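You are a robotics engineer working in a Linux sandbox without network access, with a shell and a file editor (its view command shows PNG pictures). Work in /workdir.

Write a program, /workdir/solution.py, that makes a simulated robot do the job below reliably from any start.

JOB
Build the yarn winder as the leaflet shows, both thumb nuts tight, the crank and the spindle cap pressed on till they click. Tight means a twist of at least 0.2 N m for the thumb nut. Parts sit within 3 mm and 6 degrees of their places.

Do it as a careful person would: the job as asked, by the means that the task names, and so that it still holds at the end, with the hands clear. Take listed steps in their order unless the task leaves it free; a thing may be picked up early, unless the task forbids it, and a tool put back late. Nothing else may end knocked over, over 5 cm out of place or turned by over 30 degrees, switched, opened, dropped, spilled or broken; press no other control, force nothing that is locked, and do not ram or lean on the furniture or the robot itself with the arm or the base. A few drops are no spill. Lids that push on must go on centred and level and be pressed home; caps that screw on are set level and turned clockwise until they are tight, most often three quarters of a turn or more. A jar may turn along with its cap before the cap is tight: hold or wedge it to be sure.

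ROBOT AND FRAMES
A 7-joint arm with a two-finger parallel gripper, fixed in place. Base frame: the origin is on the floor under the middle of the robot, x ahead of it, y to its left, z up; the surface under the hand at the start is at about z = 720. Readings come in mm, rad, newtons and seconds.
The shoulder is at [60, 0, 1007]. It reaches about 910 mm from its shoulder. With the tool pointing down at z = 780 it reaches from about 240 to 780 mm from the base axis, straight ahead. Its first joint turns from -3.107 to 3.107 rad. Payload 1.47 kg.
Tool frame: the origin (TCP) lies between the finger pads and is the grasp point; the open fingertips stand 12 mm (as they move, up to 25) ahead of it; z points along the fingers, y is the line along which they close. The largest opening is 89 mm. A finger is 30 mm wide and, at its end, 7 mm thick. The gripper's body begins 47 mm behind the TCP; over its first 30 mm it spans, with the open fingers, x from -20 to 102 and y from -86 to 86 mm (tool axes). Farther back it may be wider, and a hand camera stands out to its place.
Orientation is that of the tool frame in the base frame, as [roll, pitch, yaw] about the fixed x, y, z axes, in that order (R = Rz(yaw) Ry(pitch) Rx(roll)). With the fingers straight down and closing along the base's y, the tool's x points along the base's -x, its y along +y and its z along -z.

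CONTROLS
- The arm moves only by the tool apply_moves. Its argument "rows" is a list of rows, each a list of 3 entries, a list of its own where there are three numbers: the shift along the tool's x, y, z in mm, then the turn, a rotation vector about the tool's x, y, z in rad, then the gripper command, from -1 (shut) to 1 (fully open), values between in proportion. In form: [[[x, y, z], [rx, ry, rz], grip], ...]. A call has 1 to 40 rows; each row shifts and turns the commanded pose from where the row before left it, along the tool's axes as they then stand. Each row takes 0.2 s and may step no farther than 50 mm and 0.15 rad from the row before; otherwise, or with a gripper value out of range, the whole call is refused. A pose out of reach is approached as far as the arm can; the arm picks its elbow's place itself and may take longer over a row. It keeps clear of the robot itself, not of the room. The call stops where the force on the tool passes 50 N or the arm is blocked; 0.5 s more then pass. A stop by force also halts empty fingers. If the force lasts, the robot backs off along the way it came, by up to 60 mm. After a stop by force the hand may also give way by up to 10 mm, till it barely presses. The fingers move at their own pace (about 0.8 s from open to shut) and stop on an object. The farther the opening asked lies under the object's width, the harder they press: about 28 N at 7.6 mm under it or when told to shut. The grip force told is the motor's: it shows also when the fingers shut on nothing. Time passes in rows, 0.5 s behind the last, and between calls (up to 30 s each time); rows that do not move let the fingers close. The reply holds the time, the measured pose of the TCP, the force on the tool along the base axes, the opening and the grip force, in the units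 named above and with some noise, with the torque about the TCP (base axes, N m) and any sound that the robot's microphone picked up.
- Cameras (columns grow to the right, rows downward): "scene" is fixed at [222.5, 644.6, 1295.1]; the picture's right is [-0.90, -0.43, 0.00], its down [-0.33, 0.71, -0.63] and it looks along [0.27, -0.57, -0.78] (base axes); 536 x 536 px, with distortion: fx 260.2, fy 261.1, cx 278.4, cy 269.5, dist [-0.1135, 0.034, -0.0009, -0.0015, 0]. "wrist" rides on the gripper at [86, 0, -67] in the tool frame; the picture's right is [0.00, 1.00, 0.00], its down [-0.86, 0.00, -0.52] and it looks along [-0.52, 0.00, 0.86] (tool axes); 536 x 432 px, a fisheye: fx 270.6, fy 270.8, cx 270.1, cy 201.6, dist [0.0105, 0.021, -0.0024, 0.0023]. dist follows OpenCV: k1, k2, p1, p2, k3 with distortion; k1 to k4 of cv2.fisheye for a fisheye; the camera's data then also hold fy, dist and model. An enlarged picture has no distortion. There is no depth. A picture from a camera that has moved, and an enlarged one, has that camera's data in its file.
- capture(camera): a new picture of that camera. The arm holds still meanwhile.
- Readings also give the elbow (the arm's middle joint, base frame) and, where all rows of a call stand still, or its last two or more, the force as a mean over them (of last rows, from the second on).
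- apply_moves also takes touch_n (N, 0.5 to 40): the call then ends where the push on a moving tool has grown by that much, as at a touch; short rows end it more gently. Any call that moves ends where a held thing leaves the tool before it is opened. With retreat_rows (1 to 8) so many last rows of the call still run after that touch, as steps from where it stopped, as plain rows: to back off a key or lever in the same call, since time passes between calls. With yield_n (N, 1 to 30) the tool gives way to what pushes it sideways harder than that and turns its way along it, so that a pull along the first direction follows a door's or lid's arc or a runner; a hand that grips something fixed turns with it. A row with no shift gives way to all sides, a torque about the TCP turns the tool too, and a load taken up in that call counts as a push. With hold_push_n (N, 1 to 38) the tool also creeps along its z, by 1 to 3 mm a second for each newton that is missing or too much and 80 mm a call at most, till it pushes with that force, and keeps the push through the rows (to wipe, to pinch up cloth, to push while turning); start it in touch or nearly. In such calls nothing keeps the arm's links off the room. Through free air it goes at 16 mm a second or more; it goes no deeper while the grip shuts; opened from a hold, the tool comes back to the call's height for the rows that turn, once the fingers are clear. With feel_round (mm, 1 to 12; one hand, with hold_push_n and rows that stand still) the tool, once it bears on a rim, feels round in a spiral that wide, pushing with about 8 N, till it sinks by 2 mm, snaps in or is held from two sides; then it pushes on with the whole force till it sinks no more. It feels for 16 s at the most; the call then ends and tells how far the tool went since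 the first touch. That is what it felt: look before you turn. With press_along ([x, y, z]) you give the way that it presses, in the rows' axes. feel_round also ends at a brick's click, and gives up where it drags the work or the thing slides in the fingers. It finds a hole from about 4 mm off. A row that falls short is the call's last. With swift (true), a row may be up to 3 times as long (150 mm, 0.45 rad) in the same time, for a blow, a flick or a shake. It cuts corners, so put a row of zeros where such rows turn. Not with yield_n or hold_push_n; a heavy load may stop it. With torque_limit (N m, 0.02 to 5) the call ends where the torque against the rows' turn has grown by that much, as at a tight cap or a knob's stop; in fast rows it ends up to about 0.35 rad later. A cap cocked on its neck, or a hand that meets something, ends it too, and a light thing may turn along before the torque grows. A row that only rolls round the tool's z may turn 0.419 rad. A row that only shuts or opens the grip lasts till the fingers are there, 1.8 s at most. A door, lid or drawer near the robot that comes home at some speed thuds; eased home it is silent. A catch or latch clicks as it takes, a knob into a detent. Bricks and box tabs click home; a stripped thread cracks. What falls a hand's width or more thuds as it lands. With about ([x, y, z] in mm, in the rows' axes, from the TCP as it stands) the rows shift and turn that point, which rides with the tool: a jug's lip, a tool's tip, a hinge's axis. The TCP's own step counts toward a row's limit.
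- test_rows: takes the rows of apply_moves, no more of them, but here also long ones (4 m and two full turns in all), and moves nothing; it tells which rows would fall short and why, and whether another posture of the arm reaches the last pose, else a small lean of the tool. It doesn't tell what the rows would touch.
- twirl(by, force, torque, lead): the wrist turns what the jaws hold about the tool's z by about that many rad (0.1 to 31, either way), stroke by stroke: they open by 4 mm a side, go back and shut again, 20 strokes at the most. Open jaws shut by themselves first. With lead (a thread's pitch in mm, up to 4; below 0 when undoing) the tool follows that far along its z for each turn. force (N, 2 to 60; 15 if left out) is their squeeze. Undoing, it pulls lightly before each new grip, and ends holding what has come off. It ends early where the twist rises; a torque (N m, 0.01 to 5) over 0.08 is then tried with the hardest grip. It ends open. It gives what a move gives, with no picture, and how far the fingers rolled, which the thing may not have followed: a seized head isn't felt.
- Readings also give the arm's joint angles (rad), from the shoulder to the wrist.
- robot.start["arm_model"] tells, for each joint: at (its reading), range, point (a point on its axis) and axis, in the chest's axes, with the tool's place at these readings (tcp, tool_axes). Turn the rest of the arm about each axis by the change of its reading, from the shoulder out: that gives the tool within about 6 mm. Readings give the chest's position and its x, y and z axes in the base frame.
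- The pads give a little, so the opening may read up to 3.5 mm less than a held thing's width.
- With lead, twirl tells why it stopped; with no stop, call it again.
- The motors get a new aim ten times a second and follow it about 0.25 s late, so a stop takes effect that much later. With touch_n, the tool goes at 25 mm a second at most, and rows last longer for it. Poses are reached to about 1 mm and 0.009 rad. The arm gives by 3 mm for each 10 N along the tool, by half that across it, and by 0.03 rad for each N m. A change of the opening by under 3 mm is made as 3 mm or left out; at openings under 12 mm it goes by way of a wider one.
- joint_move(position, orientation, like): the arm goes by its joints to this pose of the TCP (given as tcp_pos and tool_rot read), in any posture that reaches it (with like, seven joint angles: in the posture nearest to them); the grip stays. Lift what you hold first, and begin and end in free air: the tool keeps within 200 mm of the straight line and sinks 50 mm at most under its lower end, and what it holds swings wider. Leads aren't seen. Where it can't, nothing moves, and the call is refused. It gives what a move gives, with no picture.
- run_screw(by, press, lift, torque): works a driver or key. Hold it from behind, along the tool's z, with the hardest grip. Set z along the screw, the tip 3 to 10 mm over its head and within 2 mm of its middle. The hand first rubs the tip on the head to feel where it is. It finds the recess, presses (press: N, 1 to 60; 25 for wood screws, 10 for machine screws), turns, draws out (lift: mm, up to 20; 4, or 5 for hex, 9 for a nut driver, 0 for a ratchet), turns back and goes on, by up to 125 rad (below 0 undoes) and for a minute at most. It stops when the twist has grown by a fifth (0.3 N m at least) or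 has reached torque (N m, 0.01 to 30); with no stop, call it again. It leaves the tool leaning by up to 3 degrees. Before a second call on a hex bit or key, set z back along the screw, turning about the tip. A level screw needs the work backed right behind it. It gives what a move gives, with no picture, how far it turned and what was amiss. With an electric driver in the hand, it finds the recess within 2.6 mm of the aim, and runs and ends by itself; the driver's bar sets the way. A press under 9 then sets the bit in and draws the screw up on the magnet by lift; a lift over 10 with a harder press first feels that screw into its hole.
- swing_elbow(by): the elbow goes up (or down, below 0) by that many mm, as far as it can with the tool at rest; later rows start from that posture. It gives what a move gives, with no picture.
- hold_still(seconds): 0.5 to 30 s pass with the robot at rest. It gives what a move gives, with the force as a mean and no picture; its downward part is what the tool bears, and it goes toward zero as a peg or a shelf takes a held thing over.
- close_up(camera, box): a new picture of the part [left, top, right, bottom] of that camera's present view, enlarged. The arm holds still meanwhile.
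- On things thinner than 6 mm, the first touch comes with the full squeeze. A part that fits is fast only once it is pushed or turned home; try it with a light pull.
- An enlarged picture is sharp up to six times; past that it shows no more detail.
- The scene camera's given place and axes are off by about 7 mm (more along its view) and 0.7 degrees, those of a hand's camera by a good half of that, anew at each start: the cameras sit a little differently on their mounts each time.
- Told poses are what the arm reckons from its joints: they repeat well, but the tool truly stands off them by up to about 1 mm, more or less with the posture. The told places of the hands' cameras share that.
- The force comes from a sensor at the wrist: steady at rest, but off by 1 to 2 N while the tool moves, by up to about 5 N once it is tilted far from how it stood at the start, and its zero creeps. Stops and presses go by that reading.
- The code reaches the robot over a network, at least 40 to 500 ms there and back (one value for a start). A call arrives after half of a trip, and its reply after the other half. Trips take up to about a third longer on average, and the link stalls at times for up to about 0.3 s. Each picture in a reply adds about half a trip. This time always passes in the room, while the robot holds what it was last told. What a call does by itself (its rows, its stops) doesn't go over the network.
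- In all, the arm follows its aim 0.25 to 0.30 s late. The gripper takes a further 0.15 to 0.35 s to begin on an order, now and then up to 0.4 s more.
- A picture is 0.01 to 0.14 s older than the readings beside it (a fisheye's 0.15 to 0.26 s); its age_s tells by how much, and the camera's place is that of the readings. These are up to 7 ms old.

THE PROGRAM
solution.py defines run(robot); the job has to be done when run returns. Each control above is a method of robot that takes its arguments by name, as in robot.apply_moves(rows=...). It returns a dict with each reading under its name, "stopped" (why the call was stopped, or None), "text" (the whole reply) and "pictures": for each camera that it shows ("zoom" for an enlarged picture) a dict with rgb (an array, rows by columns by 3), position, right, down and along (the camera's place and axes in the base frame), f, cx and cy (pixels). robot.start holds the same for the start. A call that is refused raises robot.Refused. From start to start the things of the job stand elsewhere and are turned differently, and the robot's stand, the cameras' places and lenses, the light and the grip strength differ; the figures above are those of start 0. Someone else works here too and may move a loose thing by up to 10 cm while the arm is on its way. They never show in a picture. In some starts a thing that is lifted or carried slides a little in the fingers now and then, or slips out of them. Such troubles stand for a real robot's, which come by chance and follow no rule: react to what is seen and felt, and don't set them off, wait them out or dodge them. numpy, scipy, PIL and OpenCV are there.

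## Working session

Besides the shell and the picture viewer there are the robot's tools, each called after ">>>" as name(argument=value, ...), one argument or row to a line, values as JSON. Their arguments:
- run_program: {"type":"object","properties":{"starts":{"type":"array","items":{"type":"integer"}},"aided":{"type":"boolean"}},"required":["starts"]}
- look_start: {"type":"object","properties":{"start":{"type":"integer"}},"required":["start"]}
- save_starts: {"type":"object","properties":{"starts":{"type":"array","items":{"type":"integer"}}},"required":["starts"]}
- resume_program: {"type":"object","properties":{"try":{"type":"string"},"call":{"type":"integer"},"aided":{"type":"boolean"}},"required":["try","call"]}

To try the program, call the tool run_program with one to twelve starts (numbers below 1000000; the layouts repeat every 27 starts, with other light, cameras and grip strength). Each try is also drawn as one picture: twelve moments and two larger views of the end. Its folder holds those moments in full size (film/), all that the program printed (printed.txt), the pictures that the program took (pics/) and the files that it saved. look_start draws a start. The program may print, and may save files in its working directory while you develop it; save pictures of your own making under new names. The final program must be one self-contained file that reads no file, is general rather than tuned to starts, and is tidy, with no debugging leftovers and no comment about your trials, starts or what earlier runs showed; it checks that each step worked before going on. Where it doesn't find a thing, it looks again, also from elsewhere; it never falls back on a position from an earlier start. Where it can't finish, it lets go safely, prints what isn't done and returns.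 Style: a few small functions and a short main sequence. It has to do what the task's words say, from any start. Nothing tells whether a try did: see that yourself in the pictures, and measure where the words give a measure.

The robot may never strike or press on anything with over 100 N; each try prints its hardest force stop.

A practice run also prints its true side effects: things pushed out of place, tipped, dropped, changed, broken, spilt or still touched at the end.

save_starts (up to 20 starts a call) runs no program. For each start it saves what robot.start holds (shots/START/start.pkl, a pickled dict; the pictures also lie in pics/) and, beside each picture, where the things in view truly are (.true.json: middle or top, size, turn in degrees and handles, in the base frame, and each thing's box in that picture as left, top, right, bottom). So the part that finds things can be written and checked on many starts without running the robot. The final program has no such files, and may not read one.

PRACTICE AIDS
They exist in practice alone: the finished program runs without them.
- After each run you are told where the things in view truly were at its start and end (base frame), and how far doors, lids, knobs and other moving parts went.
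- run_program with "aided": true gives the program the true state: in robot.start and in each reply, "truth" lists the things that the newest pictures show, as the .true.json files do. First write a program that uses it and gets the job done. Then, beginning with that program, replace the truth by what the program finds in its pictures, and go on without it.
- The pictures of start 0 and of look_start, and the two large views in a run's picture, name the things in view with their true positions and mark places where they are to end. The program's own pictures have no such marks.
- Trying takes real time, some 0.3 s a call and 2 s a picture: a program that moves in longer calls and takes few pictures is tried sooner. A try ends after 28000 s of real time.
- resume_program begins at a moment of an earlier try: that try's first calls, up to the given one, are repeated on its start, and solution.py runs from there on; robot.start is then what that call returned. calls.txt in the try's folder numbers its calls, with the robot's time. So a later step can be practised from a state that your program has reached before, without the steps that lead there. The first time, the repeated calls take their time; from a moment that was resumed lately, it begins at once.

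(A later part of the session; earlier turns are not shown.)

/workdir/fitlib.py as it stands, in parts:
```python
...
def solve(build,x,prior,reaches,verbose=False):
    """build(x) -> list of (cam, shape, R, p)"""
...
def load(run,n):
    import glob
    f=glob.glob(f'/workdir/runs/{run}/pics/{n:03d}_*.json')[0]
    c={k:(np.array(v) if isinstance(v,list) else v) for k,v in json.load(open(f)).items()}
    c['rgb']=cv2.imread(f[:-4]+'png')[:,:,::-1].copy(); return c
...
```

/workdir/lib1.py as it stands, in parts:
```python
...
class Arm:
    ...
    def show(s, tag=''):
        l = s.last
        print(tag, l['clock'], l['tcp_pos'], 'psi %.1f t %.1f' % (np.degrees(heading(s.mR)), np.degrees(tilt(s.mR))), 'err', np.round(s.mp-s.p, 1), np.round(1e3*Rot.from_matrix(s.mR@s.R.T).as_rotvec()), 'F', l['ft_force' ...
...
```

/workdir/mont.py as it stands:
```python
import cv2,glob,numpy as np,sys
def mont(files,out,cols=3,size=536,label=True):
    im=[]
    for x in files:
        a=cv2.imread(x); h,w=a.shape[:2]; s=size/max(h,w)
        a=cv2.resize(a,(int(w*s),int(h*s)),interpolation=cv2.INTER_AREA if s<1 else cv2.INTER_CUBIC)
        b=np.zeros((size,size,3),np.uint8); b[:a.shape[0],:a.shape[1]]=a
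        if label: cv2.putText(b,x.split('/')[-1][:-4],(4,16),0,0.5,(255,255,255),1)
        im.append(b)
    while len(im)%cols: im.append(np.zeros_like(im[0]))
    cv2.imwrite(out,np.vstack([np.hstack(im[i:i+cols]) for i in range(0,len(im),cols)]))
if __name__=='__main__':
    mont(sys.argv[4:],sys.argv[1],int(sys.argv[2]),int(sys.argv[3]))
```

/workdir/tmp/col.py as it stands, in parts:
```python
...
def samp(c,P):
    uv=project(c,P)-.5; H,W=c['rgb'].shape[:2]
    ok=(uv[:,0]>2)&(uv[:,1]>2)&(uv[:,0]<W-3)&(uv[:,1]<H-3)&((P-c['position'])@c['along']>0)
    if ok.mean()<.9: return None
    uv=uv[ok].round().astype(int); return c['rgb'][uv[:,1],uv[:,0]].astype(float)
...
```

View /workdir/tmp/a.png

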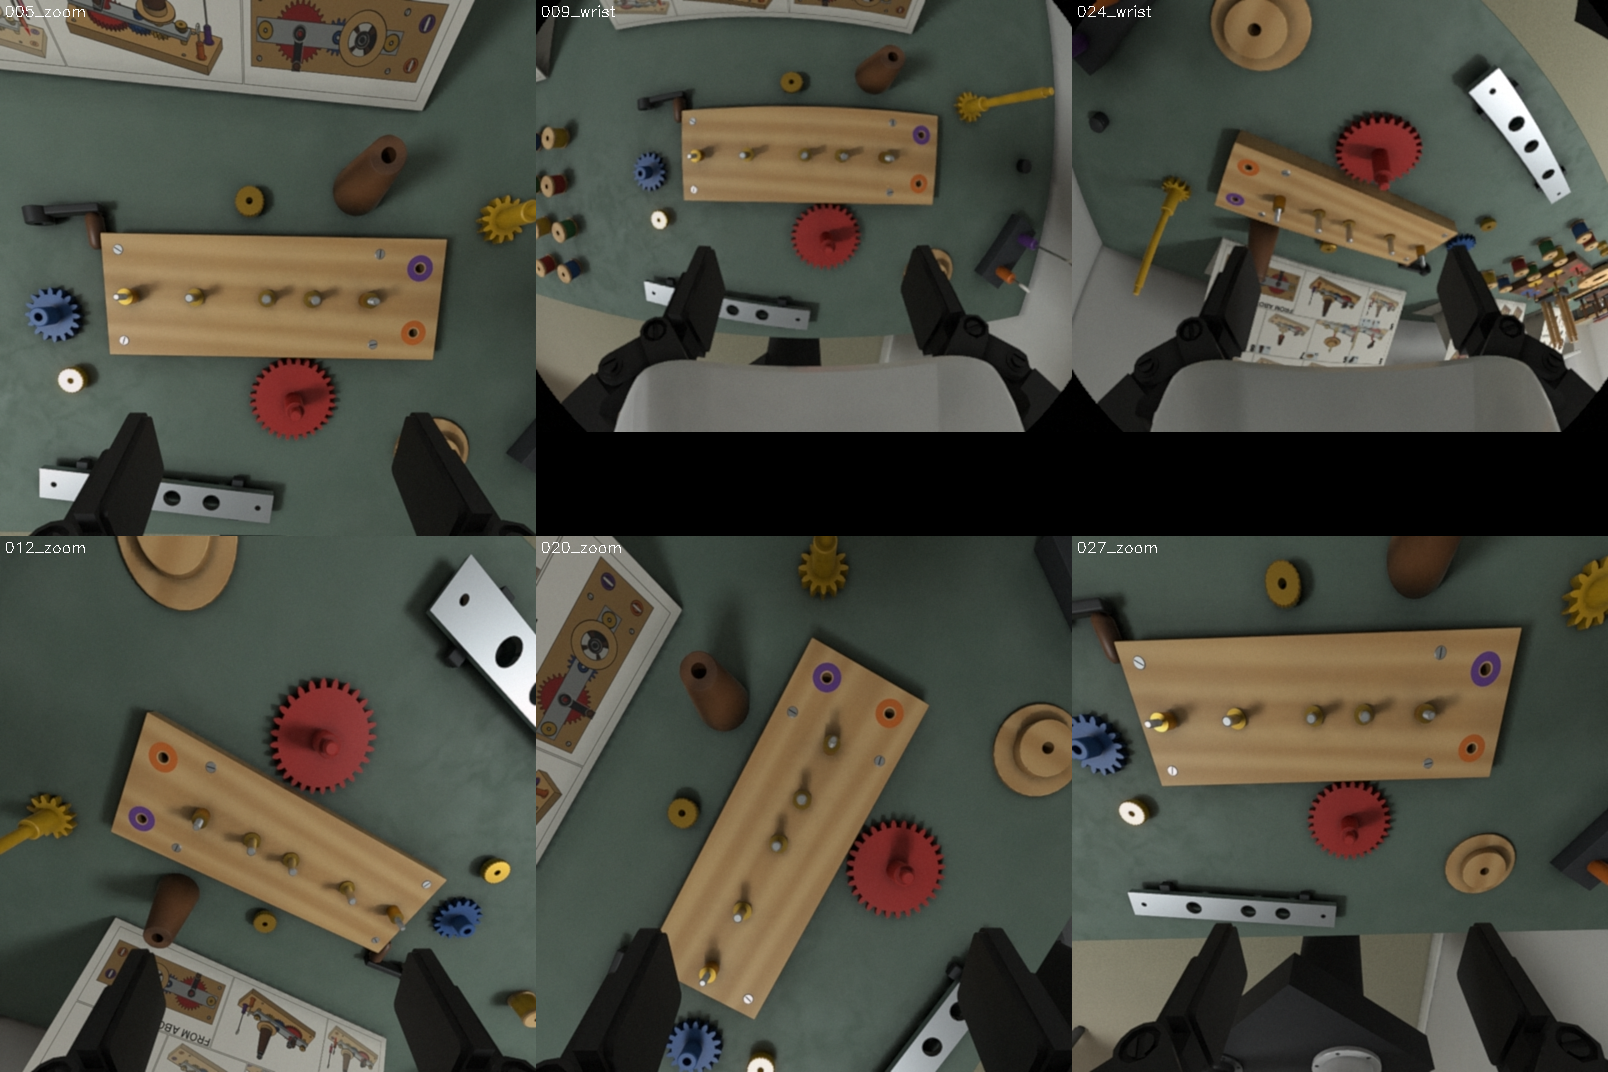

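```bash
cd /workdir; python3 mont.py tmp/a.png 5 330 runs/008_start0/pics/0[1-8]*_zoom.png; cat tmp/fq.py | head -50
```

```text
import sys; sys.path.insert(0,'/workdir')
from fitlib import *
H=np.array([-3.8,1.4,-10.5,.0018,-.0003,0])
def C(run,n):
    c=moved(load(run,n),H); c['cx']-=.5; c['cy']-=.5; return c
A=lambda n:C('008_start0',n); B=lambda n:C('006_start0',n); E=lambda n:C('009_start0',n)
ims=[]
def fit(name,cams,shape,D,pos,yaw,R0=np.eye(3),z=720,show=2):
    keys=list(D); n=len(keys)
    def build(x,dims=True):
        d=dict(zip(keys,x[3:])) if dims else D; e=x[3+n:].reshape(-1,3)
        sh=shape(d)
        return [(c,sh,rz(x[2])@R0,np.array([x[0],x[1],z])+k) for c,k in zip(cams,e)]
    x=[*pos,np.radians(yaw)]+list(D.values())+[0]*3*len(cams); pr=[1,1,.03]+[2]*n+[.15]*3*len(cams)
    x,_=solve(lambda x:build(x,False),x,pr,[-2,5]); x,s=solve(build,x,pr,[12,8,6,4,3,2])
    print(name,x[:2].round(1),np.degrees(x[2]).round(1),{k:round(float(v),1) for k,v in zip(keys,x[3:])})
    for b in build(x)[:show]: ims.append(cv2.resize(draw(*b,s=1),(400,400),interpolation=cv2.INTER_AREA))
fit('red',[A(15),E(16),E(14),E(12),E(9)],lambda d:[rod([(0,38.25),(d['t'],38.25),(d['t'],d['hr']),(d['hz']-1,d['hr']),(d['hz'],d['hr']-1),(d['hz'],d['sr']),(54,d['sr']),(55,d['sr']-1)])]+teeth(28,d['t'],d['a'],d['b'],d['c']),dict(t=10,hr=8.5,hz=43,sr=5,a=2,b=1.8,c=.6),(400,322),-25)
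fit('blue',[A(20),B(50),B(44)],lambda d:[rod([(0,20.25),(d['t'],20.25),(d['t'],d['hr']),(29,d['hr']),(30,d['hr']-1)]),ring(d['b'],30)]+teeth(16,d['t']),dict(t=10,hr=8.7,b=4.2),(290,551),-170)
fit('spindle',[A(54),A(59),B(62),B(38)],lambda d:[rod([(0,14.25),(d['t'],14.25),(d['t'],d['hr']),(d['hz'],d['hr']),(d['hz'],d['sr']),(d['sz'],d['sr']),(d['sz'],d['tr']),(152,d['tr']),(153,d['tr']-1)])]+teeth(12,d['t']),dict(t=10,hr=8.5,hz=45,sr=4.8,sz=143,tr=3.4),(664,314),104,show=3)
fit('cone',[A(64),E(9),E(12)],lambda d:[rod([(0,d['a']),(81,d['b']),(82,d['b']-1)]),ring(d['h'],82)],dict(a=23.5,b=12.5,h=4.7),(585,429),0,show=1)
fit('nut',[B(50),B(44)],lambda d:[rod([(0,d['a']),(d['z'],d['a']),(d['z'],d['r']),(13.3,d['r']),(14,d['r']-.7)]),ring(d['h'],14)],dict(a=7.5,z=5,r=12.7,h=3),(253,495),0,show=1)
fit('cap',[A(68),A(74)],lambda d:[rod([(0,d['a']),(d['z'],d['a']),(18,d['r'])])],dict(a=11,z=14,r=5),(691,183),0)
def guide(d,top): return [rod([(d['z0'],d['r']),(d['z1']-2,d['r']),(d['z1'],d['r']-2),(d['z1'],d['s']),(top-20,d['s'])])]
fit('short',[A(79),A(84)],lambda d:guide(d,95),dict(z0=24,z1=56,r=8,s=2),(556,92),13,show=1)
fit('tall',[A(79),A(84)],lambda d:guide(d,140),dict(z0=24,z1=56,r=8,s=2),(614,106),13,show=1)
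def crank(d): return [rod([(0,d['r']),(d['h'],d['r'])]),ring(d['b'],d['h']),box(-d['w'],d['w'],d['e'],-11,d['a0'],d['a1']),rod([(d['a1'],d['k']-2.5),(d['a1']+3,d['k']),(36,d['k']),(40,d['k']-3)],0,d['y'])]
R0=Rot.from_euler('y',90,degrees=True).as_matrix()
for sg in (1,):
  best=None
  print(onz(B(9),[(235,165),(440,330),(335,415)],732))
while len(ims)%4: ims.append(ims[0]*0)
cv2.imwrite('tmp/a.png',np.vstack([np.hstack(ims[i:i+4]) for i in range(0,len(ims),4)]))
```

View /workdir/tmp/a.png

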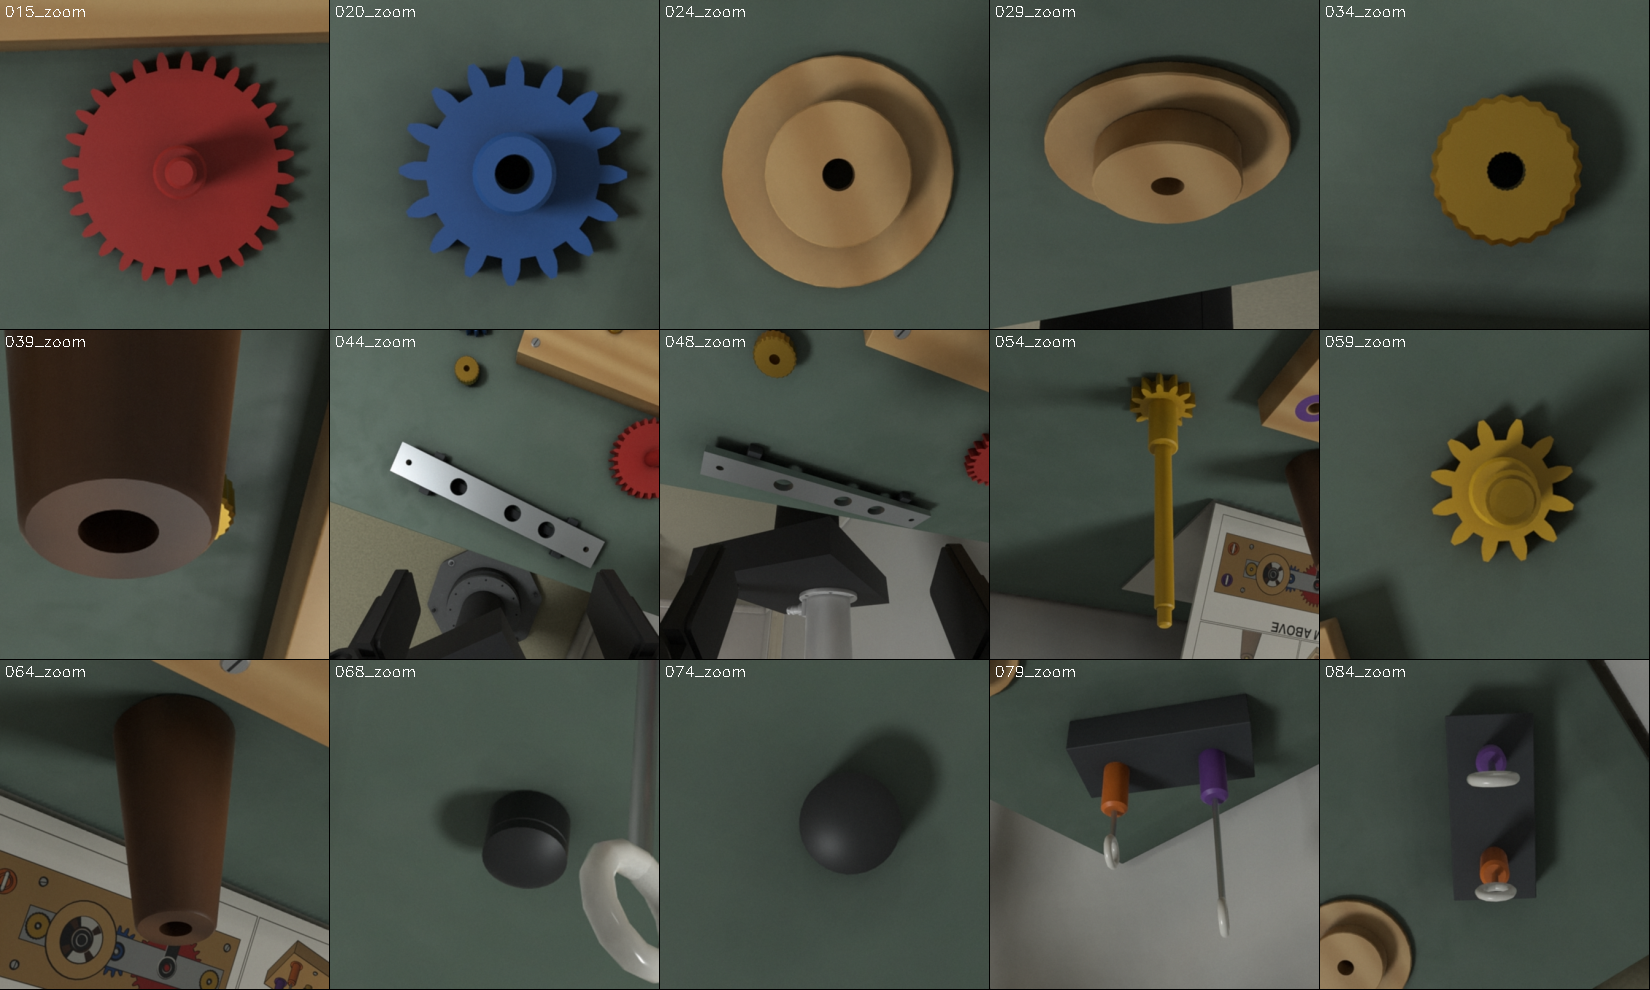

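```bash
cd /workdir; python3 mont.py tmp/a.png 3 450 runs/006_start0/pics/009_zoom.png runs/006_start0/pics/015_zoom.png runs/006_start0/pics/021_zoom.png runs/006_start0/pics/027_zoom.png runs/006_start0/pics/032_zoom.png runs/006_start0/pics/056_zoom.png; python3 - <<'E'
import json
for s in range(27):
    T=json.load(open(f'shots/{s}/pics/000_scene.true.json'))['things']
    print(s,[(t['centre'],t['yaw'],t['tilt'],t['foot_top_z']) for t in T if t['name']=='winder crank'],[(t['centre'][:2],t['yaw']) for t in T if t['name']=='tall yarn guide'])
E
```

```text
0 [([364.0, 592.0, 730.0], -57.0, 91, [715.0, 745.0])] [([614.0, 106.0], 13.0)]
1 [([466.0, 335.0, 740.0], 44.0, 0, [720.0, 760.0])] [([685.0, 161.0], 50.0)]
2 [([468.0, 241.0, 730.0], -169.0, 91, [715.0, 745.0])] [([505.0, 167.0], 41.0)]
3 [([412.0, 392.0, 730.0], -80.0, 91, [715.0, 745.0])] [([597.0, 135.0], 47.0)]
4 [([720.0, 229.0, 730.0], 98.0, 91, [715.0, 745.0])] [([646.0, 40.0], 65.0)]
5 [([485.0, 429.0, 730.0], -23.0, 91, [715.0, 745.0])] [([554.0, 136.0], 21.0)]
6 [([519.0, 107.0, 730.0], 144.0, 91, [715.0, 745.0])] [([595.0, 59.0], 44.0)]
7 [([405.0, 288.0, 730.0], 93.0, 91, [715.0, 745.0])] [([523.0, 122.0], 48.0)]
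8 [([424.0, 285.0, 730.0], 93.0, 91, [715.0, 745.0])] [([550.0, 81.0], 38.0)]
9 [([497.0, 519.0, 730.0], -10.0, 91, [715.0, 745.0])] [([557.0, 89.0], 76.0)]
10 [([531.0, 282.0, 730.0], -42.0, 91, [715.0, 745.0])] [([684.0, 99.0], 31.0)]
11 [([662.0, 107.0, 730.0], 15.0, 91, [715.0, 745.0])] [([529.0, 124.0], 64.0)]
12 [([411.0, 344.0, 730.0], 110.0, 91, [715.0, 745.0])] [([625.0, 204.0], 37.0)]
13 [([479.0, 255.0, 730.0], 110.0, 91, [715.0, 745.0])] [([670.0, -46.0], 45.0)]
14 [([493.0, 258.0, 730.0], -72.0, 91, [715.0, 745.0])] [([716.0, -30.0], 64.0)]
15 [([664.0, 220.0, 730.0], -145.0, 91, [715.0, 745.0])] [([725.0, 78.0], 36.0)]
16 [([339.0, 350.0, 730.0], 111.0, 91, [715.0, 745.0])] [([655.0, 13.0], 11.0)]
17 [([538.0, 538.0, 730.0], 88.0, 91, [715.0, 745.0])] [([586.0, 141.0], 67.0)]
18 [([692.0, 52.0, 730.0], -148.0, 91, [715.0, 745.0])] [([591.0, 64.0], 50.0)]
19 [([332.0, 496.0, 730.0], 175.0, 91, [715.0, 745.0])] [([691.0, 215.0], 28.0)]
20 [([538.0, 190.0, 730.0], 0.0, 91, [715.0, 745.0])] [([650.0, 6.0], 18.0)]
21 [([460.0, 242.0, 730.0], 161.0, 91, [715.0, 745.0])] [([722.0, 106.0], 19.0)]
22 [([650.0, 285.0, 730.0], 150.0, 91, [715.0, 745.0])] [([565.0, 197.0], 72.0)]
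23 [([430.0, 330.0, 730.0], 18.0, 91, [715.0, 745.0])] [([617.0, 161.0], 25.0)]
24 [([488.0, 287.0, 730.0], 26.0, 91, [715.0, 745.0])] [([610.0, 193.0], 46.0)]
25 [([461.0, 268.0, 730.0], 22.0, 91, [715.0, 745.0])] [([620.0, 166.0], 50.0)]
26 [([453.0, 429.0, 730.0], 176.0, 91, [715.0, 745.0])] [([673.0, 205.0], 51.0)]
```

View /workdir/tmp/a.png

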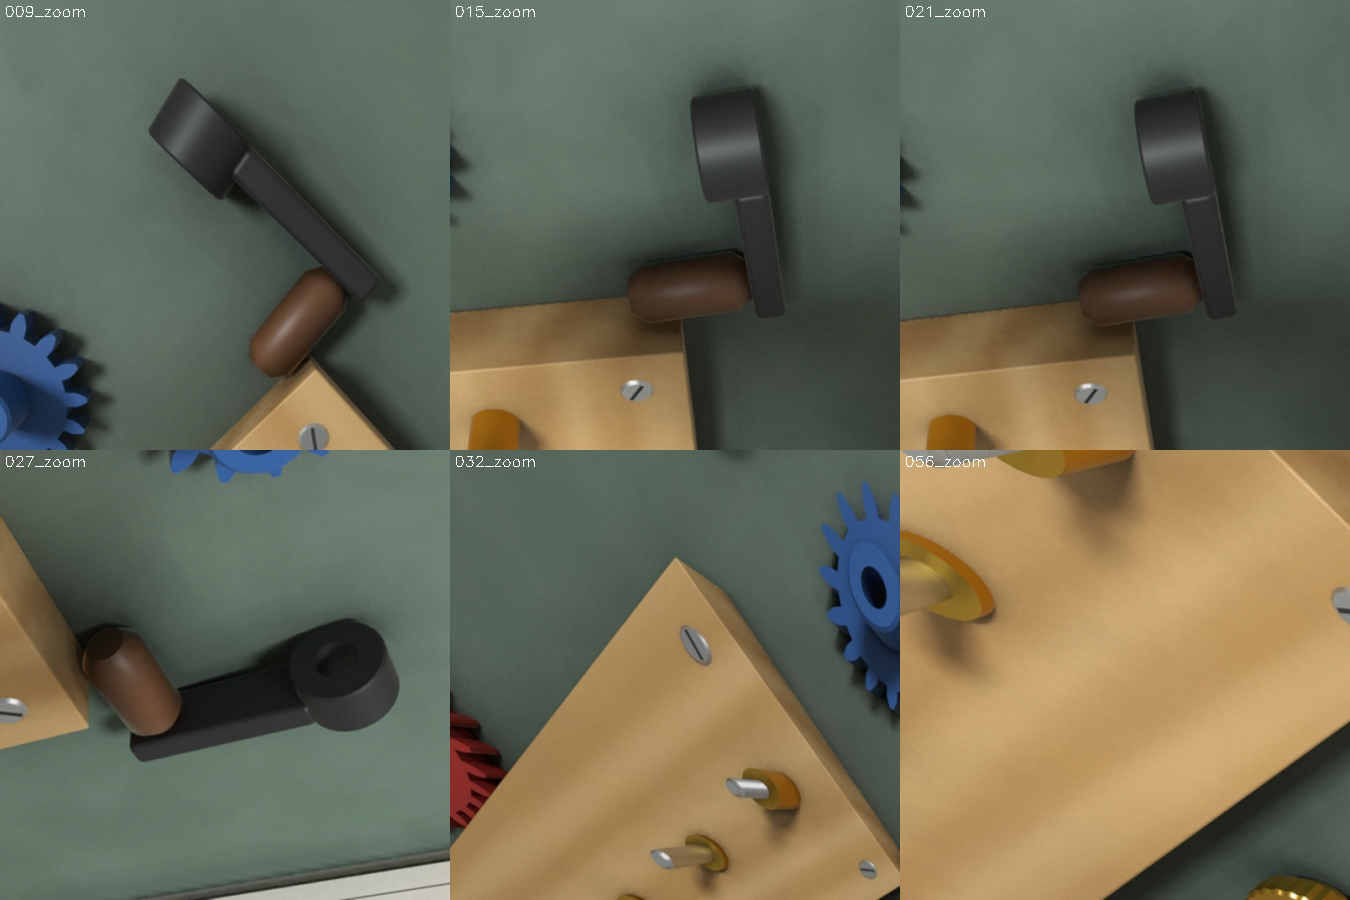

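```bash
mkdir -p /workdir/src && cd /workdir && cat > src/a_geom.py <<'E'
"""Builds the yarn winder of the leaflet.

Lengths are in mm, angles in rad, forces in N; poses are 4 x 4 matrices.
"""
from dataclasses import dataclass
from functools import lru_cache
from itertools import product

import cv2
import numpy as np
from scipy.spatial.transform import Rotation

TABLE = 720.0
SHOULDER = np.array([60.0, 0.0, 1007.0])
OPEN = 88.8
DEG = np.pi / 180
inv = np.linalg.inv
norm = np.linalg.norm


class Trouble(Exception):
    """A step did not go as planned."""


# ---------------------------------------------------------------- poses

def frame(place=(0, 0, 0), axes=np.eye(3)):
    pose = np.eye(4)
    pose[:3, :3], pose[:3, 3] = axes, place
    return pose


def shift(x=0.0, y=0.0, z=0.0):
    return frame((x, y, z))


def turn(x=0.0, y=0.0, z=0.0):
    return frame(axes=Rotation.from_rotvec((x, y, z)).as_matrix())


def nudge(step):
    """The pose made of a shift and a rotation vector."""
    return frame(step[:3], Rotation.from_rotvec(step[3:6]).as_matrix())


def step_of(pose):
    return np.r_[pose[:3, 3], Rotation.from_matrix(pose[:3, :3]).as_rotvec()]


def carry(pose, points):
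    return np.asarray(points) @ pose[:3, :3].T + pose[:3, 3]


def unit(vectors):
    return vectors / (norm(vectors, axis=-1, keepdims=True) + 1e-12)


def wrap(angle, period=2 * np.pi):
    return (angle + period / 2) % period - period / 2


def bearing(place):
    return np.arctan2(place[1] - SHOULDER[1], place[0] - SHOULDER[0])


def yaw(pose):
    return np.arctan2(pose[1, 0], pose[0, 0])


def tool(place, heading, lean=0.0):
    """Fingers down, the camera toward heading; a lean swings the fingers that way."""
    return shift(*place) @ turn(z=heading) @ turn(y=-lean) @ turn(x=np.pi)


def heading_of(pose):
    return np.arctan2(pose[0, 1], -pose[1, 1])


# ---------------------------------------------------------------- shapes
# edges(eye) gives points and tangents of what a camera sees as lines,
# holds(points) tells what is inside, skin(gap) samples the surface.

def spread(low, high, gap):
    return np.linspace(low, high, int(np.ceil(abs(high - low) / gap)) + 1)


def circle(radius, z, x=0.0, y=0.0, count=32):
    angle = (np.arange(count) + 0.5) * 2 * np.pi / count
    cos, sin = np.cos(angle), np.sin(angle)
    return np.c_[x + radius * cos, y + radius * sin, z + 0 * cos], np.c_[-sin, cos, 0 * cos]


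def stroke(start, end, count):
    start, end = np.array(start, float), np.array(end, float)
    share = (np.arange(count)[:, None] + 0.75) / (count + 0.5)
    return start + (end - start) * share, np.tile(unit(end - start), (count, 1))


def joined(lines):
    return tuple(np.vstack(column) for column in zip(*lines))


class Mark:
    """Lines on a surface."""
    colour = None

    def __init__(self, *lines):
        self.points, self.tangents = joined(lines)

    def edges(self, eye):
        return self.points, self.tangents

    def holds(self, points):
        return np.zeros(points.shape[:-1], bool)

    def skin(self, gap):
        return self.points


class Wire(Mark):
    """A round wire along lines."""

    def __init__(self, radius, *lines):
        super().__init__(*lines)
        self.radius = radius

    def edges(self, eye):
        aside = self.radius * unit(np.cross(self.tangents, eye - self.points))
        return joined([(self.points + side * aside, self.tangents) for side in (-1, 1)])

    def skin(self, gap):
        ways = np.vstack([np.eye(3), -np.eye(3)])
        return (self.points[:, None] + self.radius * ways).reshape(-1, 3)


class Box:
    def __init__(self, xs, ys, zs, colour=None):
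        self.low, self.high = np.sort(np.array([xs, ys, zs], float)).T
        self.colour = colour

    def edges(self, eye):
        corners = np.array(list(product(*zip(self.low, self.high))))
        pairs = [(corners[i], corners[i | bit]) for bit in (1, 2, 4) for i in range(8) if not i & bit]
        return joined([stroke(a, b, int(np.clip(norm(b - a) / 4, 3, 30))) for a, b in pairs])

    def holds(self, points):
        return np.all((points > self.low + 0.12) & (points < self.high - 0.12), -1)

    def skin(self, gap):
        axes = [spread(a, b, gap) for a, b in zip(self.low, self.high)]
        points = np.stack(np.meshgrid(*axes), -1).reshape(-1, 3)
        return points[((points == self.low) | (points == self.high)).any(1)]


class Rod:
    """A turned part along z; the profile lists (z, radius) from its foot up."""

    def __init__(self, profile, colour=None, x=0.0, y=0.0):
        self.profile, self.colour, self.x, self.y = np.array(profile, float), colour, x, y

    def edges(self, eye):
        lines = [circle(radius, z, self.x, self.y) for z, radius in self.profile]
        away = complex(eye[0] - self.x, eye[1] - self.y) + 1e-6
        for (z0, r0), (z1, r1) in zip(self.profile, self.profile[1:]):
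            cos = (r0 + (r1 - r0) * (eye[2] - z0) / (z1 - z0)) / abs(away) if z1 - z0 > 2.5 else 1
            for side in (-1, 1) if abs(cos) < 0.9 else ():
                way = np.exp(1j * (np.angle(away) + side * np.arccos(cos)))
                ends = [(self.x + r * way.real, self.y + r * way.imag, z) for z, r in ((z0, r0), (z1, r1))]
                lines.append(stroke(*ends, int(np.clip((z1 - z0) / 3, 5, 20))))
        return joined(lines)

    def holds(self, points):
        radius = np.interp(points[..., 2], *self.profile.T, left=0, right=0)
        within = (points[..., 2] > self.profile[0, 0] + 0.12) & (points[..., 2] < self.profile[-1, 0] - 0.12)
        return within & (np.hypot(points[..., 0] - self.x, points[..., 1] - self.y) < radius - 0.12)

    def skin(self, gap):
        path = np.vstack([[self.profile[0, 0], 0], self.profile, [self.profile[-1, 0], 0]])
        rings = [ring for a, b in zip(path, path[1:]) for ring in np.linspace(a, b, int(norm(b - a) / gap) + 2)]
        return np.vstack([circle(r, z, self.x, self.y, int(6.3 * r / gap) + 4)[0] for z, r in rings])


def teeth(count):
    """The top outline of a 10 mm thick gear of module 3, with a tooth along x."""
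    pitch, lines = 1.5 * count, []
    for k, side in product(range(count), (-1, 1)):
        flank = carry(turn(z=2 * np.pi * k / count), [
            (pitch - 3.5, 2.3 * side, 10), (pitch - 0.3, 2.0 * side, 10),
            (pitch + 0.3, 1.85 * side, 10), (pitch + 2.5, 0.7 * side, 10)])
        lines += [stroke(*flank[:2], 2), stroke(*flank[2:], 2)]
    return Mark(*lines)


@lru_cache(maxsize=None)
def skin(shape, gap):
    return np.vstack([piece.skin(gap) for piece in shape])


# ---------------------------------------------------------------- the hand

def fingertip(width):
    """How far the fingertips stand ahead of the TCP at this opening."""
    return np.sqrt(55 ** 2 - (width / 2 - 8.9) ** 2) - 30


@lru_cache(maxsize=None)
def hand_shape(width, tip):
    half = width / 2
    shape = [Box((-21, 29), (-52, 52), (-75, -47)), Box((-37, 37), (-54, 54), (-181, -75)),
             Box((-57, -33), (-17, 17), (-121, -82)), Box((72, 111), (-13, 13), (-103, -65)),
             Wire(7, stroke((34, 0, -125), (85, 0, -91), 12)), Rod([(-260, 52), (-181, 52)])]
    for side in (-1, 1):
        knuckle = (0, side * (half + 43), -55 - 0.36 * max(width - 25, 0))
        shape += [Box((-16, 16), (side * half, side * (half + 7)), (tip - 11, tip)),
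                  Box((-16, 16), (side * half, side * (half + 13.5)), (tip - 46, tip - 11)),
                  Wire(9, stroke((0, side * (half + 11), tip - 44), knuckle, 10))]
    return tuple(shape)
E
cat > src/c_vision.py <<'E'


# ---------------------------------------------------------------- pictures

class View:
    """A picture, its camera, and what of the hand stands in front of it."""

    def __init__(self, picture, mount=np.eye(4), cover=()):
        left, _, right = np.linalg.svd(np.c_[picture["right"], picture["down"], picture["along"]])
        self.told = frame(picture["position"], left @ right)
        self.pose = self.told @ mount
        self.focal = np.array([picture["f"], picture.get("fy", picture["f"])])
        self.centre = np.array([picture["cx"], picture["cy"]]) - 0.5
        self.dist, self.fisheye = picture.get("dist"), picture.get("model") == "fisheye"
        self.rgb, self.cover = np.asarray(picture["rgb"]), list(cover)
        self.size = np.array(self.rgb.shape[1::-1])
        self.tone = cv2.GaussianBlur(np.sqrt(self.rgb.astype(np.float32) + 4), (0, 0), 0.8)

    def pixels(self, points):
        """Where points given in the camera's axes show."""
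        x, y, z = np.moveaxis(points, -1, 0)
        k, aside = self.dist, np.hypot(x, y) + 1e-9
        if self.fisheye:
            angle = np.arctan2(aside, z)
            scale = angle * np.polyval([*k[::-1], 1], angle ** 2) / aside
            return self.centre + self.focal * np.stack([x * scale, y * scale], -1)
        a, b = x / np.maximum(z, 1e-3), y / np.maximum(z, 1e-3)
        if k is not None:
            square = np.minimum(a * a + b * b, 4)
            scale = np.polyval([k[4], k[1], k[0], 1], square)
            a, b = (a * scale + 2 * k[2] * a * b + k[3] * (square + 2 * a * a),
                    b * scale + 2 * k[3] * a * b + k[2] * (square + 2 * b * b))
        return self.centre + self.focal * np.stack([a, b], -1)

    def project(self, points):
        return self.pixels(carry(inv(self.pose), points))

    def shows(self, pixels):
        return np.all((pixels > 3) & (pixels < self.size - 4), -1)


def sample(image, pixels):
    pixels = np.clip(pixels, -10, 5000).astype(np.float32)
    return cv2.remap(image, pixels[..., 0], pixels[..., 1], cv2.INTER_LINEAR, borderMode=cv2.BORDER_REPLICATE)


def in_sight(points, eye, things):
    """Which points the eye sees past the things, a list of (shape, pose)."""
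    steps = np.r_[np.arange(0.6, 6, 0.6), np.arange(6, 30, 2), np.arange(30, 200, 4)]
    rays = points[:, None] + unit(eye - points)[:, None] * steps[:, None]
    before_eye = steps < norm(eye - points, axis=1)[:, None] - 40
    hidden = np.zeros(len(points), bool)
    for shape, pose in things:
        local = carry(inv(pose), rays)
        for piece in shape:
            hidden |= (piece.holds(local) & before_eye).any(1)
    return ~hidden


def nearest_edges(view, pixels, normals, reach):
    """For each point, the offset along its normal to the best edge, and that edge's weight."""
    offsets = np.arange(-np.ceil(reach) - 1, np.ceil(reach) + 1.1, 0.5)
    along = normals[:, None, ::-1] * (1, -1)
    lines = pixels[:, None] + normals[:, None] * offsets[:, None]
    tone = sum(sample(view.tone, lines + k * along) for k in (-1, 0, 1)) / 3
    slope = norm(tone[:, 2:] - tone[:, :-2], axis=2)
    before, here, after, offsets = slope[:, :-2], slope[:, 1:-1], slope[:, 2:], offsets[2:-2]
    merit = ((here >= before) & (here > after)) * np.minimum(here, 1.5) * np.exp(-(offsets / reach) ** 2)
    best = np.arange(len(pixels)), merit.argmax(1)
    fine = 0.25 * (before - after)[best] / np.minimum((before - 2 * here + after)[best], -1e-6)
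    return offsets[best[1]] + np.clip(fine, -0.5, 0.5), np.clip((here[best] - 0.15) / 0.5, 0, 1) * (merit[best] > 0)


def common_shift(view, pixels, normals, reach):
    """The same for the one shift of the whole outline that lays it best on edges."""
    gap = max(1, reach / 16)
    blurred = cv2.GaussianBlur(view.tone, (0, 0), 0.7 * gap)
    shifts = np.array([s for s in product(np.arange(-16, 17) * gap, repeat=2) if np.hypot(*s) <= reach + 1])
    dx, dy = (sample(cv2.Sobel(blurred, -1, *order, scale=gap / 4), pixels[:, None] + shifts)
              for order in ((1, 0), (0, 1)))
    nx, ny = normals.T[:, :, None, None].astype(np.float32)
    across, along = norm(dx * nx + dy * ny, axis=2), norm(dx * ny - dy * nx, axis=2)
    merit = ((across - along) / (np.hypot(across, along) + 0.6)).mean(0)
    return normals @ shifts[merit.argmax()], np.ones(len(pixels))


def outline(view, shape, pose, camera, others=()):
    """The shape's edge points that the view shows, with their pixels and normals."""
    seen = inv(camera) @ pose
    points, tangents = joined([piece.edges(inv(seen)[:3, 3]) for piece in shape])
    pixels = view.pixels(carry(seen, points))
    along = unit(view.pixels(carry(seen, points + 0.1 * tangents)) - pixels)
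    keep = view.shows(pixels)
    keep[keep] = in_sight(carry(pose, points[keep]), camera[:3, 3], [(shape, pose), *view.cover, *others])
    return points[keep], pixels[keep], along[keep, ::-1] * (-1, 1)


def fit_edges(views, shape, poses, sigma, search, others=()):
    """Adjusts x, of prior spread sigma about 0, till the shape's outline lies on the views' edges.

    poses(x, view) gives the poses of shape and camera. Returns x and the share of the outline found.
    """
    sigma = np.maximum(np.array(sigma, float), 1e-6)
    x, support = np.zeros(len(sigma)), 0.0
    stages = [(common_shift, search)] * (search > 1.5) + [(nearest_edges, mm) for mm in (1.6, 1.1, 0.7, 0.5)]
    for finder, mm in stages:
        blocks = []
        for view in views:
            pose, camera = poses(x, view)
            points, pixels, normals = outline(view, shape, pose, camera, others)
            if len(points) < 8:
                continue
            scale = view.focal[0] / np.median(norm(carry(pose, points) - camera[:3, 3], axis=1))
            offsets, weights = finder(view, pixels, normals, max(2, mm * scale))
            moved = [view.pixels(carry(inv(c) @ p, points)) for p, c in (poses(x + d, view) for d in np.diag(sigma / 100))]
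            slopes = ((np.array(moved) - pixels) * normals).sum(2).T * 100
            blocks.append(np.c_[offsets, slopes, weights] / np.r_[[max(scale, 2)] * (len(x) + 1), 1])
        if not blocks:
            return x, 0.0
        rows = np.vstack(blocks)
        offsets, slopes, strength, change = rows[:, 0], rows[:, 1:-1], rows[:, -1], np.zeros(len(x))
        for k in range(6):
            width = max(0.15, (2 * mm if finder is common_shift else mm / 2) * 0.7 ** k)
            weights = strength / (1 + ((offsets - slopes @ change) / width) ** 2) ** 2 / 0.4 ** 2
            change = np.linalg.solve(slopes.T * weights @ slopes + np.eye(len(x)), slopes.T * weights @ offsets - x / sigma)
        x = x + change * sigma
        support = np.mean(strength * (abs(offsets - slopes @ change) < 0.3))
    return x, support


def fit_pose(views, shape, guess, sigma, search=0, others=()):
    """The shape's pose near guess; sigma holds the freedom along and about its own axes."""
    x, support = fit_edges(views, shape, lambda x, view: (guess @ nudge(x), view.pose), sigma, search, others)
    return guess @ nudge(x), support
E
cat > dev.py <<'E'
"""offline helpers: exec the sources"""
import glob, json, pickle, sys, time
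for _f in sorted(glob.glob('/workdir/src/[a-y]_*.py')): exec(compile(open(_f).read(), _f, 'exec'))
np.set_printoptions(precision=2, suppress=True, linewidth=160)
def pic(run, n):
    f = glob.glob(f'/workdir/runs/{run}*/pics/{n:03d}_*.json')[0]
    c = {k: (np.array(v) if isinstance(v, list) else v) for k, v in json.load(open(f)).items()}
    c['rgb'] = cv2.imread(f[:-4]+'png')[:, :, ::-1].copy(); return c
def draw(view, shape, pose, s=1, img=None, col=(0,255,0), others=()):
    im = cv2.resize(view.rgb[:, :, ::-1], None, fx=s, fy=s, interpolation=cv2.INTER_CUBIC) if img is None else img
    for u in outline(view, shape, pose, view.pose, others)[1]:
        cv2.circle(im, (int(((u[0]+.5)*s-.5)*16), int(((u[1]+.5)*s-.5)*16)), 14, col, -1, cv2.LINE_AA, 4)
    return im
def sheet(ims, cols, size, out='/workdir/tmp/a.png'):
    o = []
    for a in ims:
        h, w = a.shape[:2]; s = size/max(h, w); a = cv2.resize(a, (int(w*s), int(h*s)), interpolation=cv2.INTER_AREA)
        b = np.zeros((size, size, 3), np.uint8); b[:a.shape[0], :a.shape[1]] = a; o.append(b)
    while len(o) % cols: o.append(o[0]*0)
    cv2.imwrite(out, np.vstack([np.hstack(o[i:i+cols]) for i in range(0, len(o), cols)]))
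def fit_dims(views, make, D, pose, sigma, search=3, rounds=(3,2,1.5,1,.7,.5,.5)):
    """coordinate-wise dims fit by numeric derivative of edge points (same count assumed)"""
    keys = list(D); d = np.array([D[k] for k in keys], float); d0=d.copy()
    pose, sup = fit_pose(views, make(D), pose, sigma, search)
    errs=[np.zeros(3) for v in views]
    for mm in rounds:
        A=[];b=[];W=[]; n=len(d)+6+3*len(views)
        for i,v in enumerate(views):
            def px(z, keep=None):
                P=shift(*(errs[i]+z[len(d)+6+3*i:][:3]))@pose@nudge(z[len(d):len(d)+6]); sh=make(dict(zip(keys,d+z[:len(d)])))
                p,t=joined([q.edges(carry(inv(P),v.pose[:3,3])) for q in sh]); return carry(P,p),carry(P,p+.1*t),sh,P
            w,w2,sh,P=px(np.zeros(n)); u=v.project(w); N=unit(v.project(w2)-u)[:,::-1]*(-1,1)
            k=v.shows(u)&in_sight(w,v.pose[:3,3],[(sh,P)]); sc=v.focal[0]/np.median(norm(w-v.pose[:3,3],axis=1))
            o,wt=nearest_edges(v,u[k],N[k],max(2,mm*sc)); J=np.zeros((k.sum(),n))
            for j in list(range(len(d)+6))+list(range(len(d)+6+3*i,len(d)+9+3*i)):
                for e in (1e-4,-1e-4):
                    q=px(np.eye(n)[j]*e)[0]
                    if len(q)==len(w): J[:,j]=((v.project(q)-u)*N).sum(1)[k]/e; break
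            A.append(J/sc);b.append(o/sc);W.append(wt)
        A=np.vstack(A);b=np.concatenate(b);W=np.concatenate(W); pr=np.r_[[1.5]*len(d),np.maximum(sigma,1e-6),[.1]*3*len(views)]; z=np.zeros(n)
        cur=np.r_[d-d0,np.zeros(6),np.concatenate(errs)]
        for it in range(6):
            w=W/(1+((b-A@z)/max(.15,mm/2*.7**it))**2)**2/.3**2
            z=np.linalg.solve(A.T*w@A+np.diag(1/pr**2),A.T*w@b-cur/pr**2)
        d=d+z[:len(d)]; pose=pose@nudge(z[len(d):len(d)+6]); errs=[e+z[len(d)+6+3*i:][:3] for i,e in enumerate(errs)]
    return dict(zip(keys,d.round(2).tolist())), pose
E
cat > tmp/fc.py <<'E'
exec(open('/workdir/dev.py').read())
M=nudge([-3.8,1.4,-10.5,.0018,-.0003,0])
V=[View(pic('006',n),M) for n in (9,15,27)]
def crank(d): return (Rod([(0,d['r']),(d['h'],d['r'])]),Mark(circle(d['b'],d['h'])),Box((-d['w'],d['w']),(d['e'],-10),(d['a0'],d['a1'])),Rod([(d['a1'],d['k0']),(d['z0'],d['k']),(d['z1'],d['k']),(d['z2'],d['k1'])],y=d['y']))
D=dict(r=12,h=14,b=5,w=7.5,e=-58,a0=0,a1=7,k0=5,z0=11,k=7.5,z1=35,z2=40,k1=4.5,y=-50)
best=None
for yw in range(0,360,5):
  for s in (-1,1):
    P=shift(364,592,730)@turn(z=yw*DEG)@turn(x=5*DEG)@turn(y=s*np.pi/2)@shift(0,23,-20)
    u=V[0].project(carry(P,[(0,0,7),(0,-50,23)]))
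    e=norm(u-np.array([(200,138),(298,322)])*536/450)
    if best is None or e<best[0]: best=(e,yw,s,P)
print(best[:3])
D,P=fit_dims(V,crank,D,best[3],[3,3,3,.1,.1,.1],5)
print(D);print(P,carry(P,[(0,0,7),(0,-50,23)]))
sheet([draw(v,crank(D),P) for v in V],3,536)
E
python3 tmp/fc.py
```

```text
(np.float64(12.288647458586805), 50, -1)
{'r': 11.96, 'h': 13.43, 'b': 5.31, 'w': 6.72, 'e': -57.76, 'a0': -0.72, 'a1': 7.63, 'k0': 5.28, 'z0': 11.16, 'k': 7.94, 'z1': 35.58, 'z2': 39.51, 'k1': 4.96, 'y': -49.13}
[[  0.04  -0.77  -0.63 358.25]
 [ -0.06   0.63  -0.77 622.64]
 [  1.     0.07  -0.03 731.93]
 [  0.     0.     0.     1.  ]] [[353.81 617.23 731.75]
 [382.26 573.28 727.88]]
```

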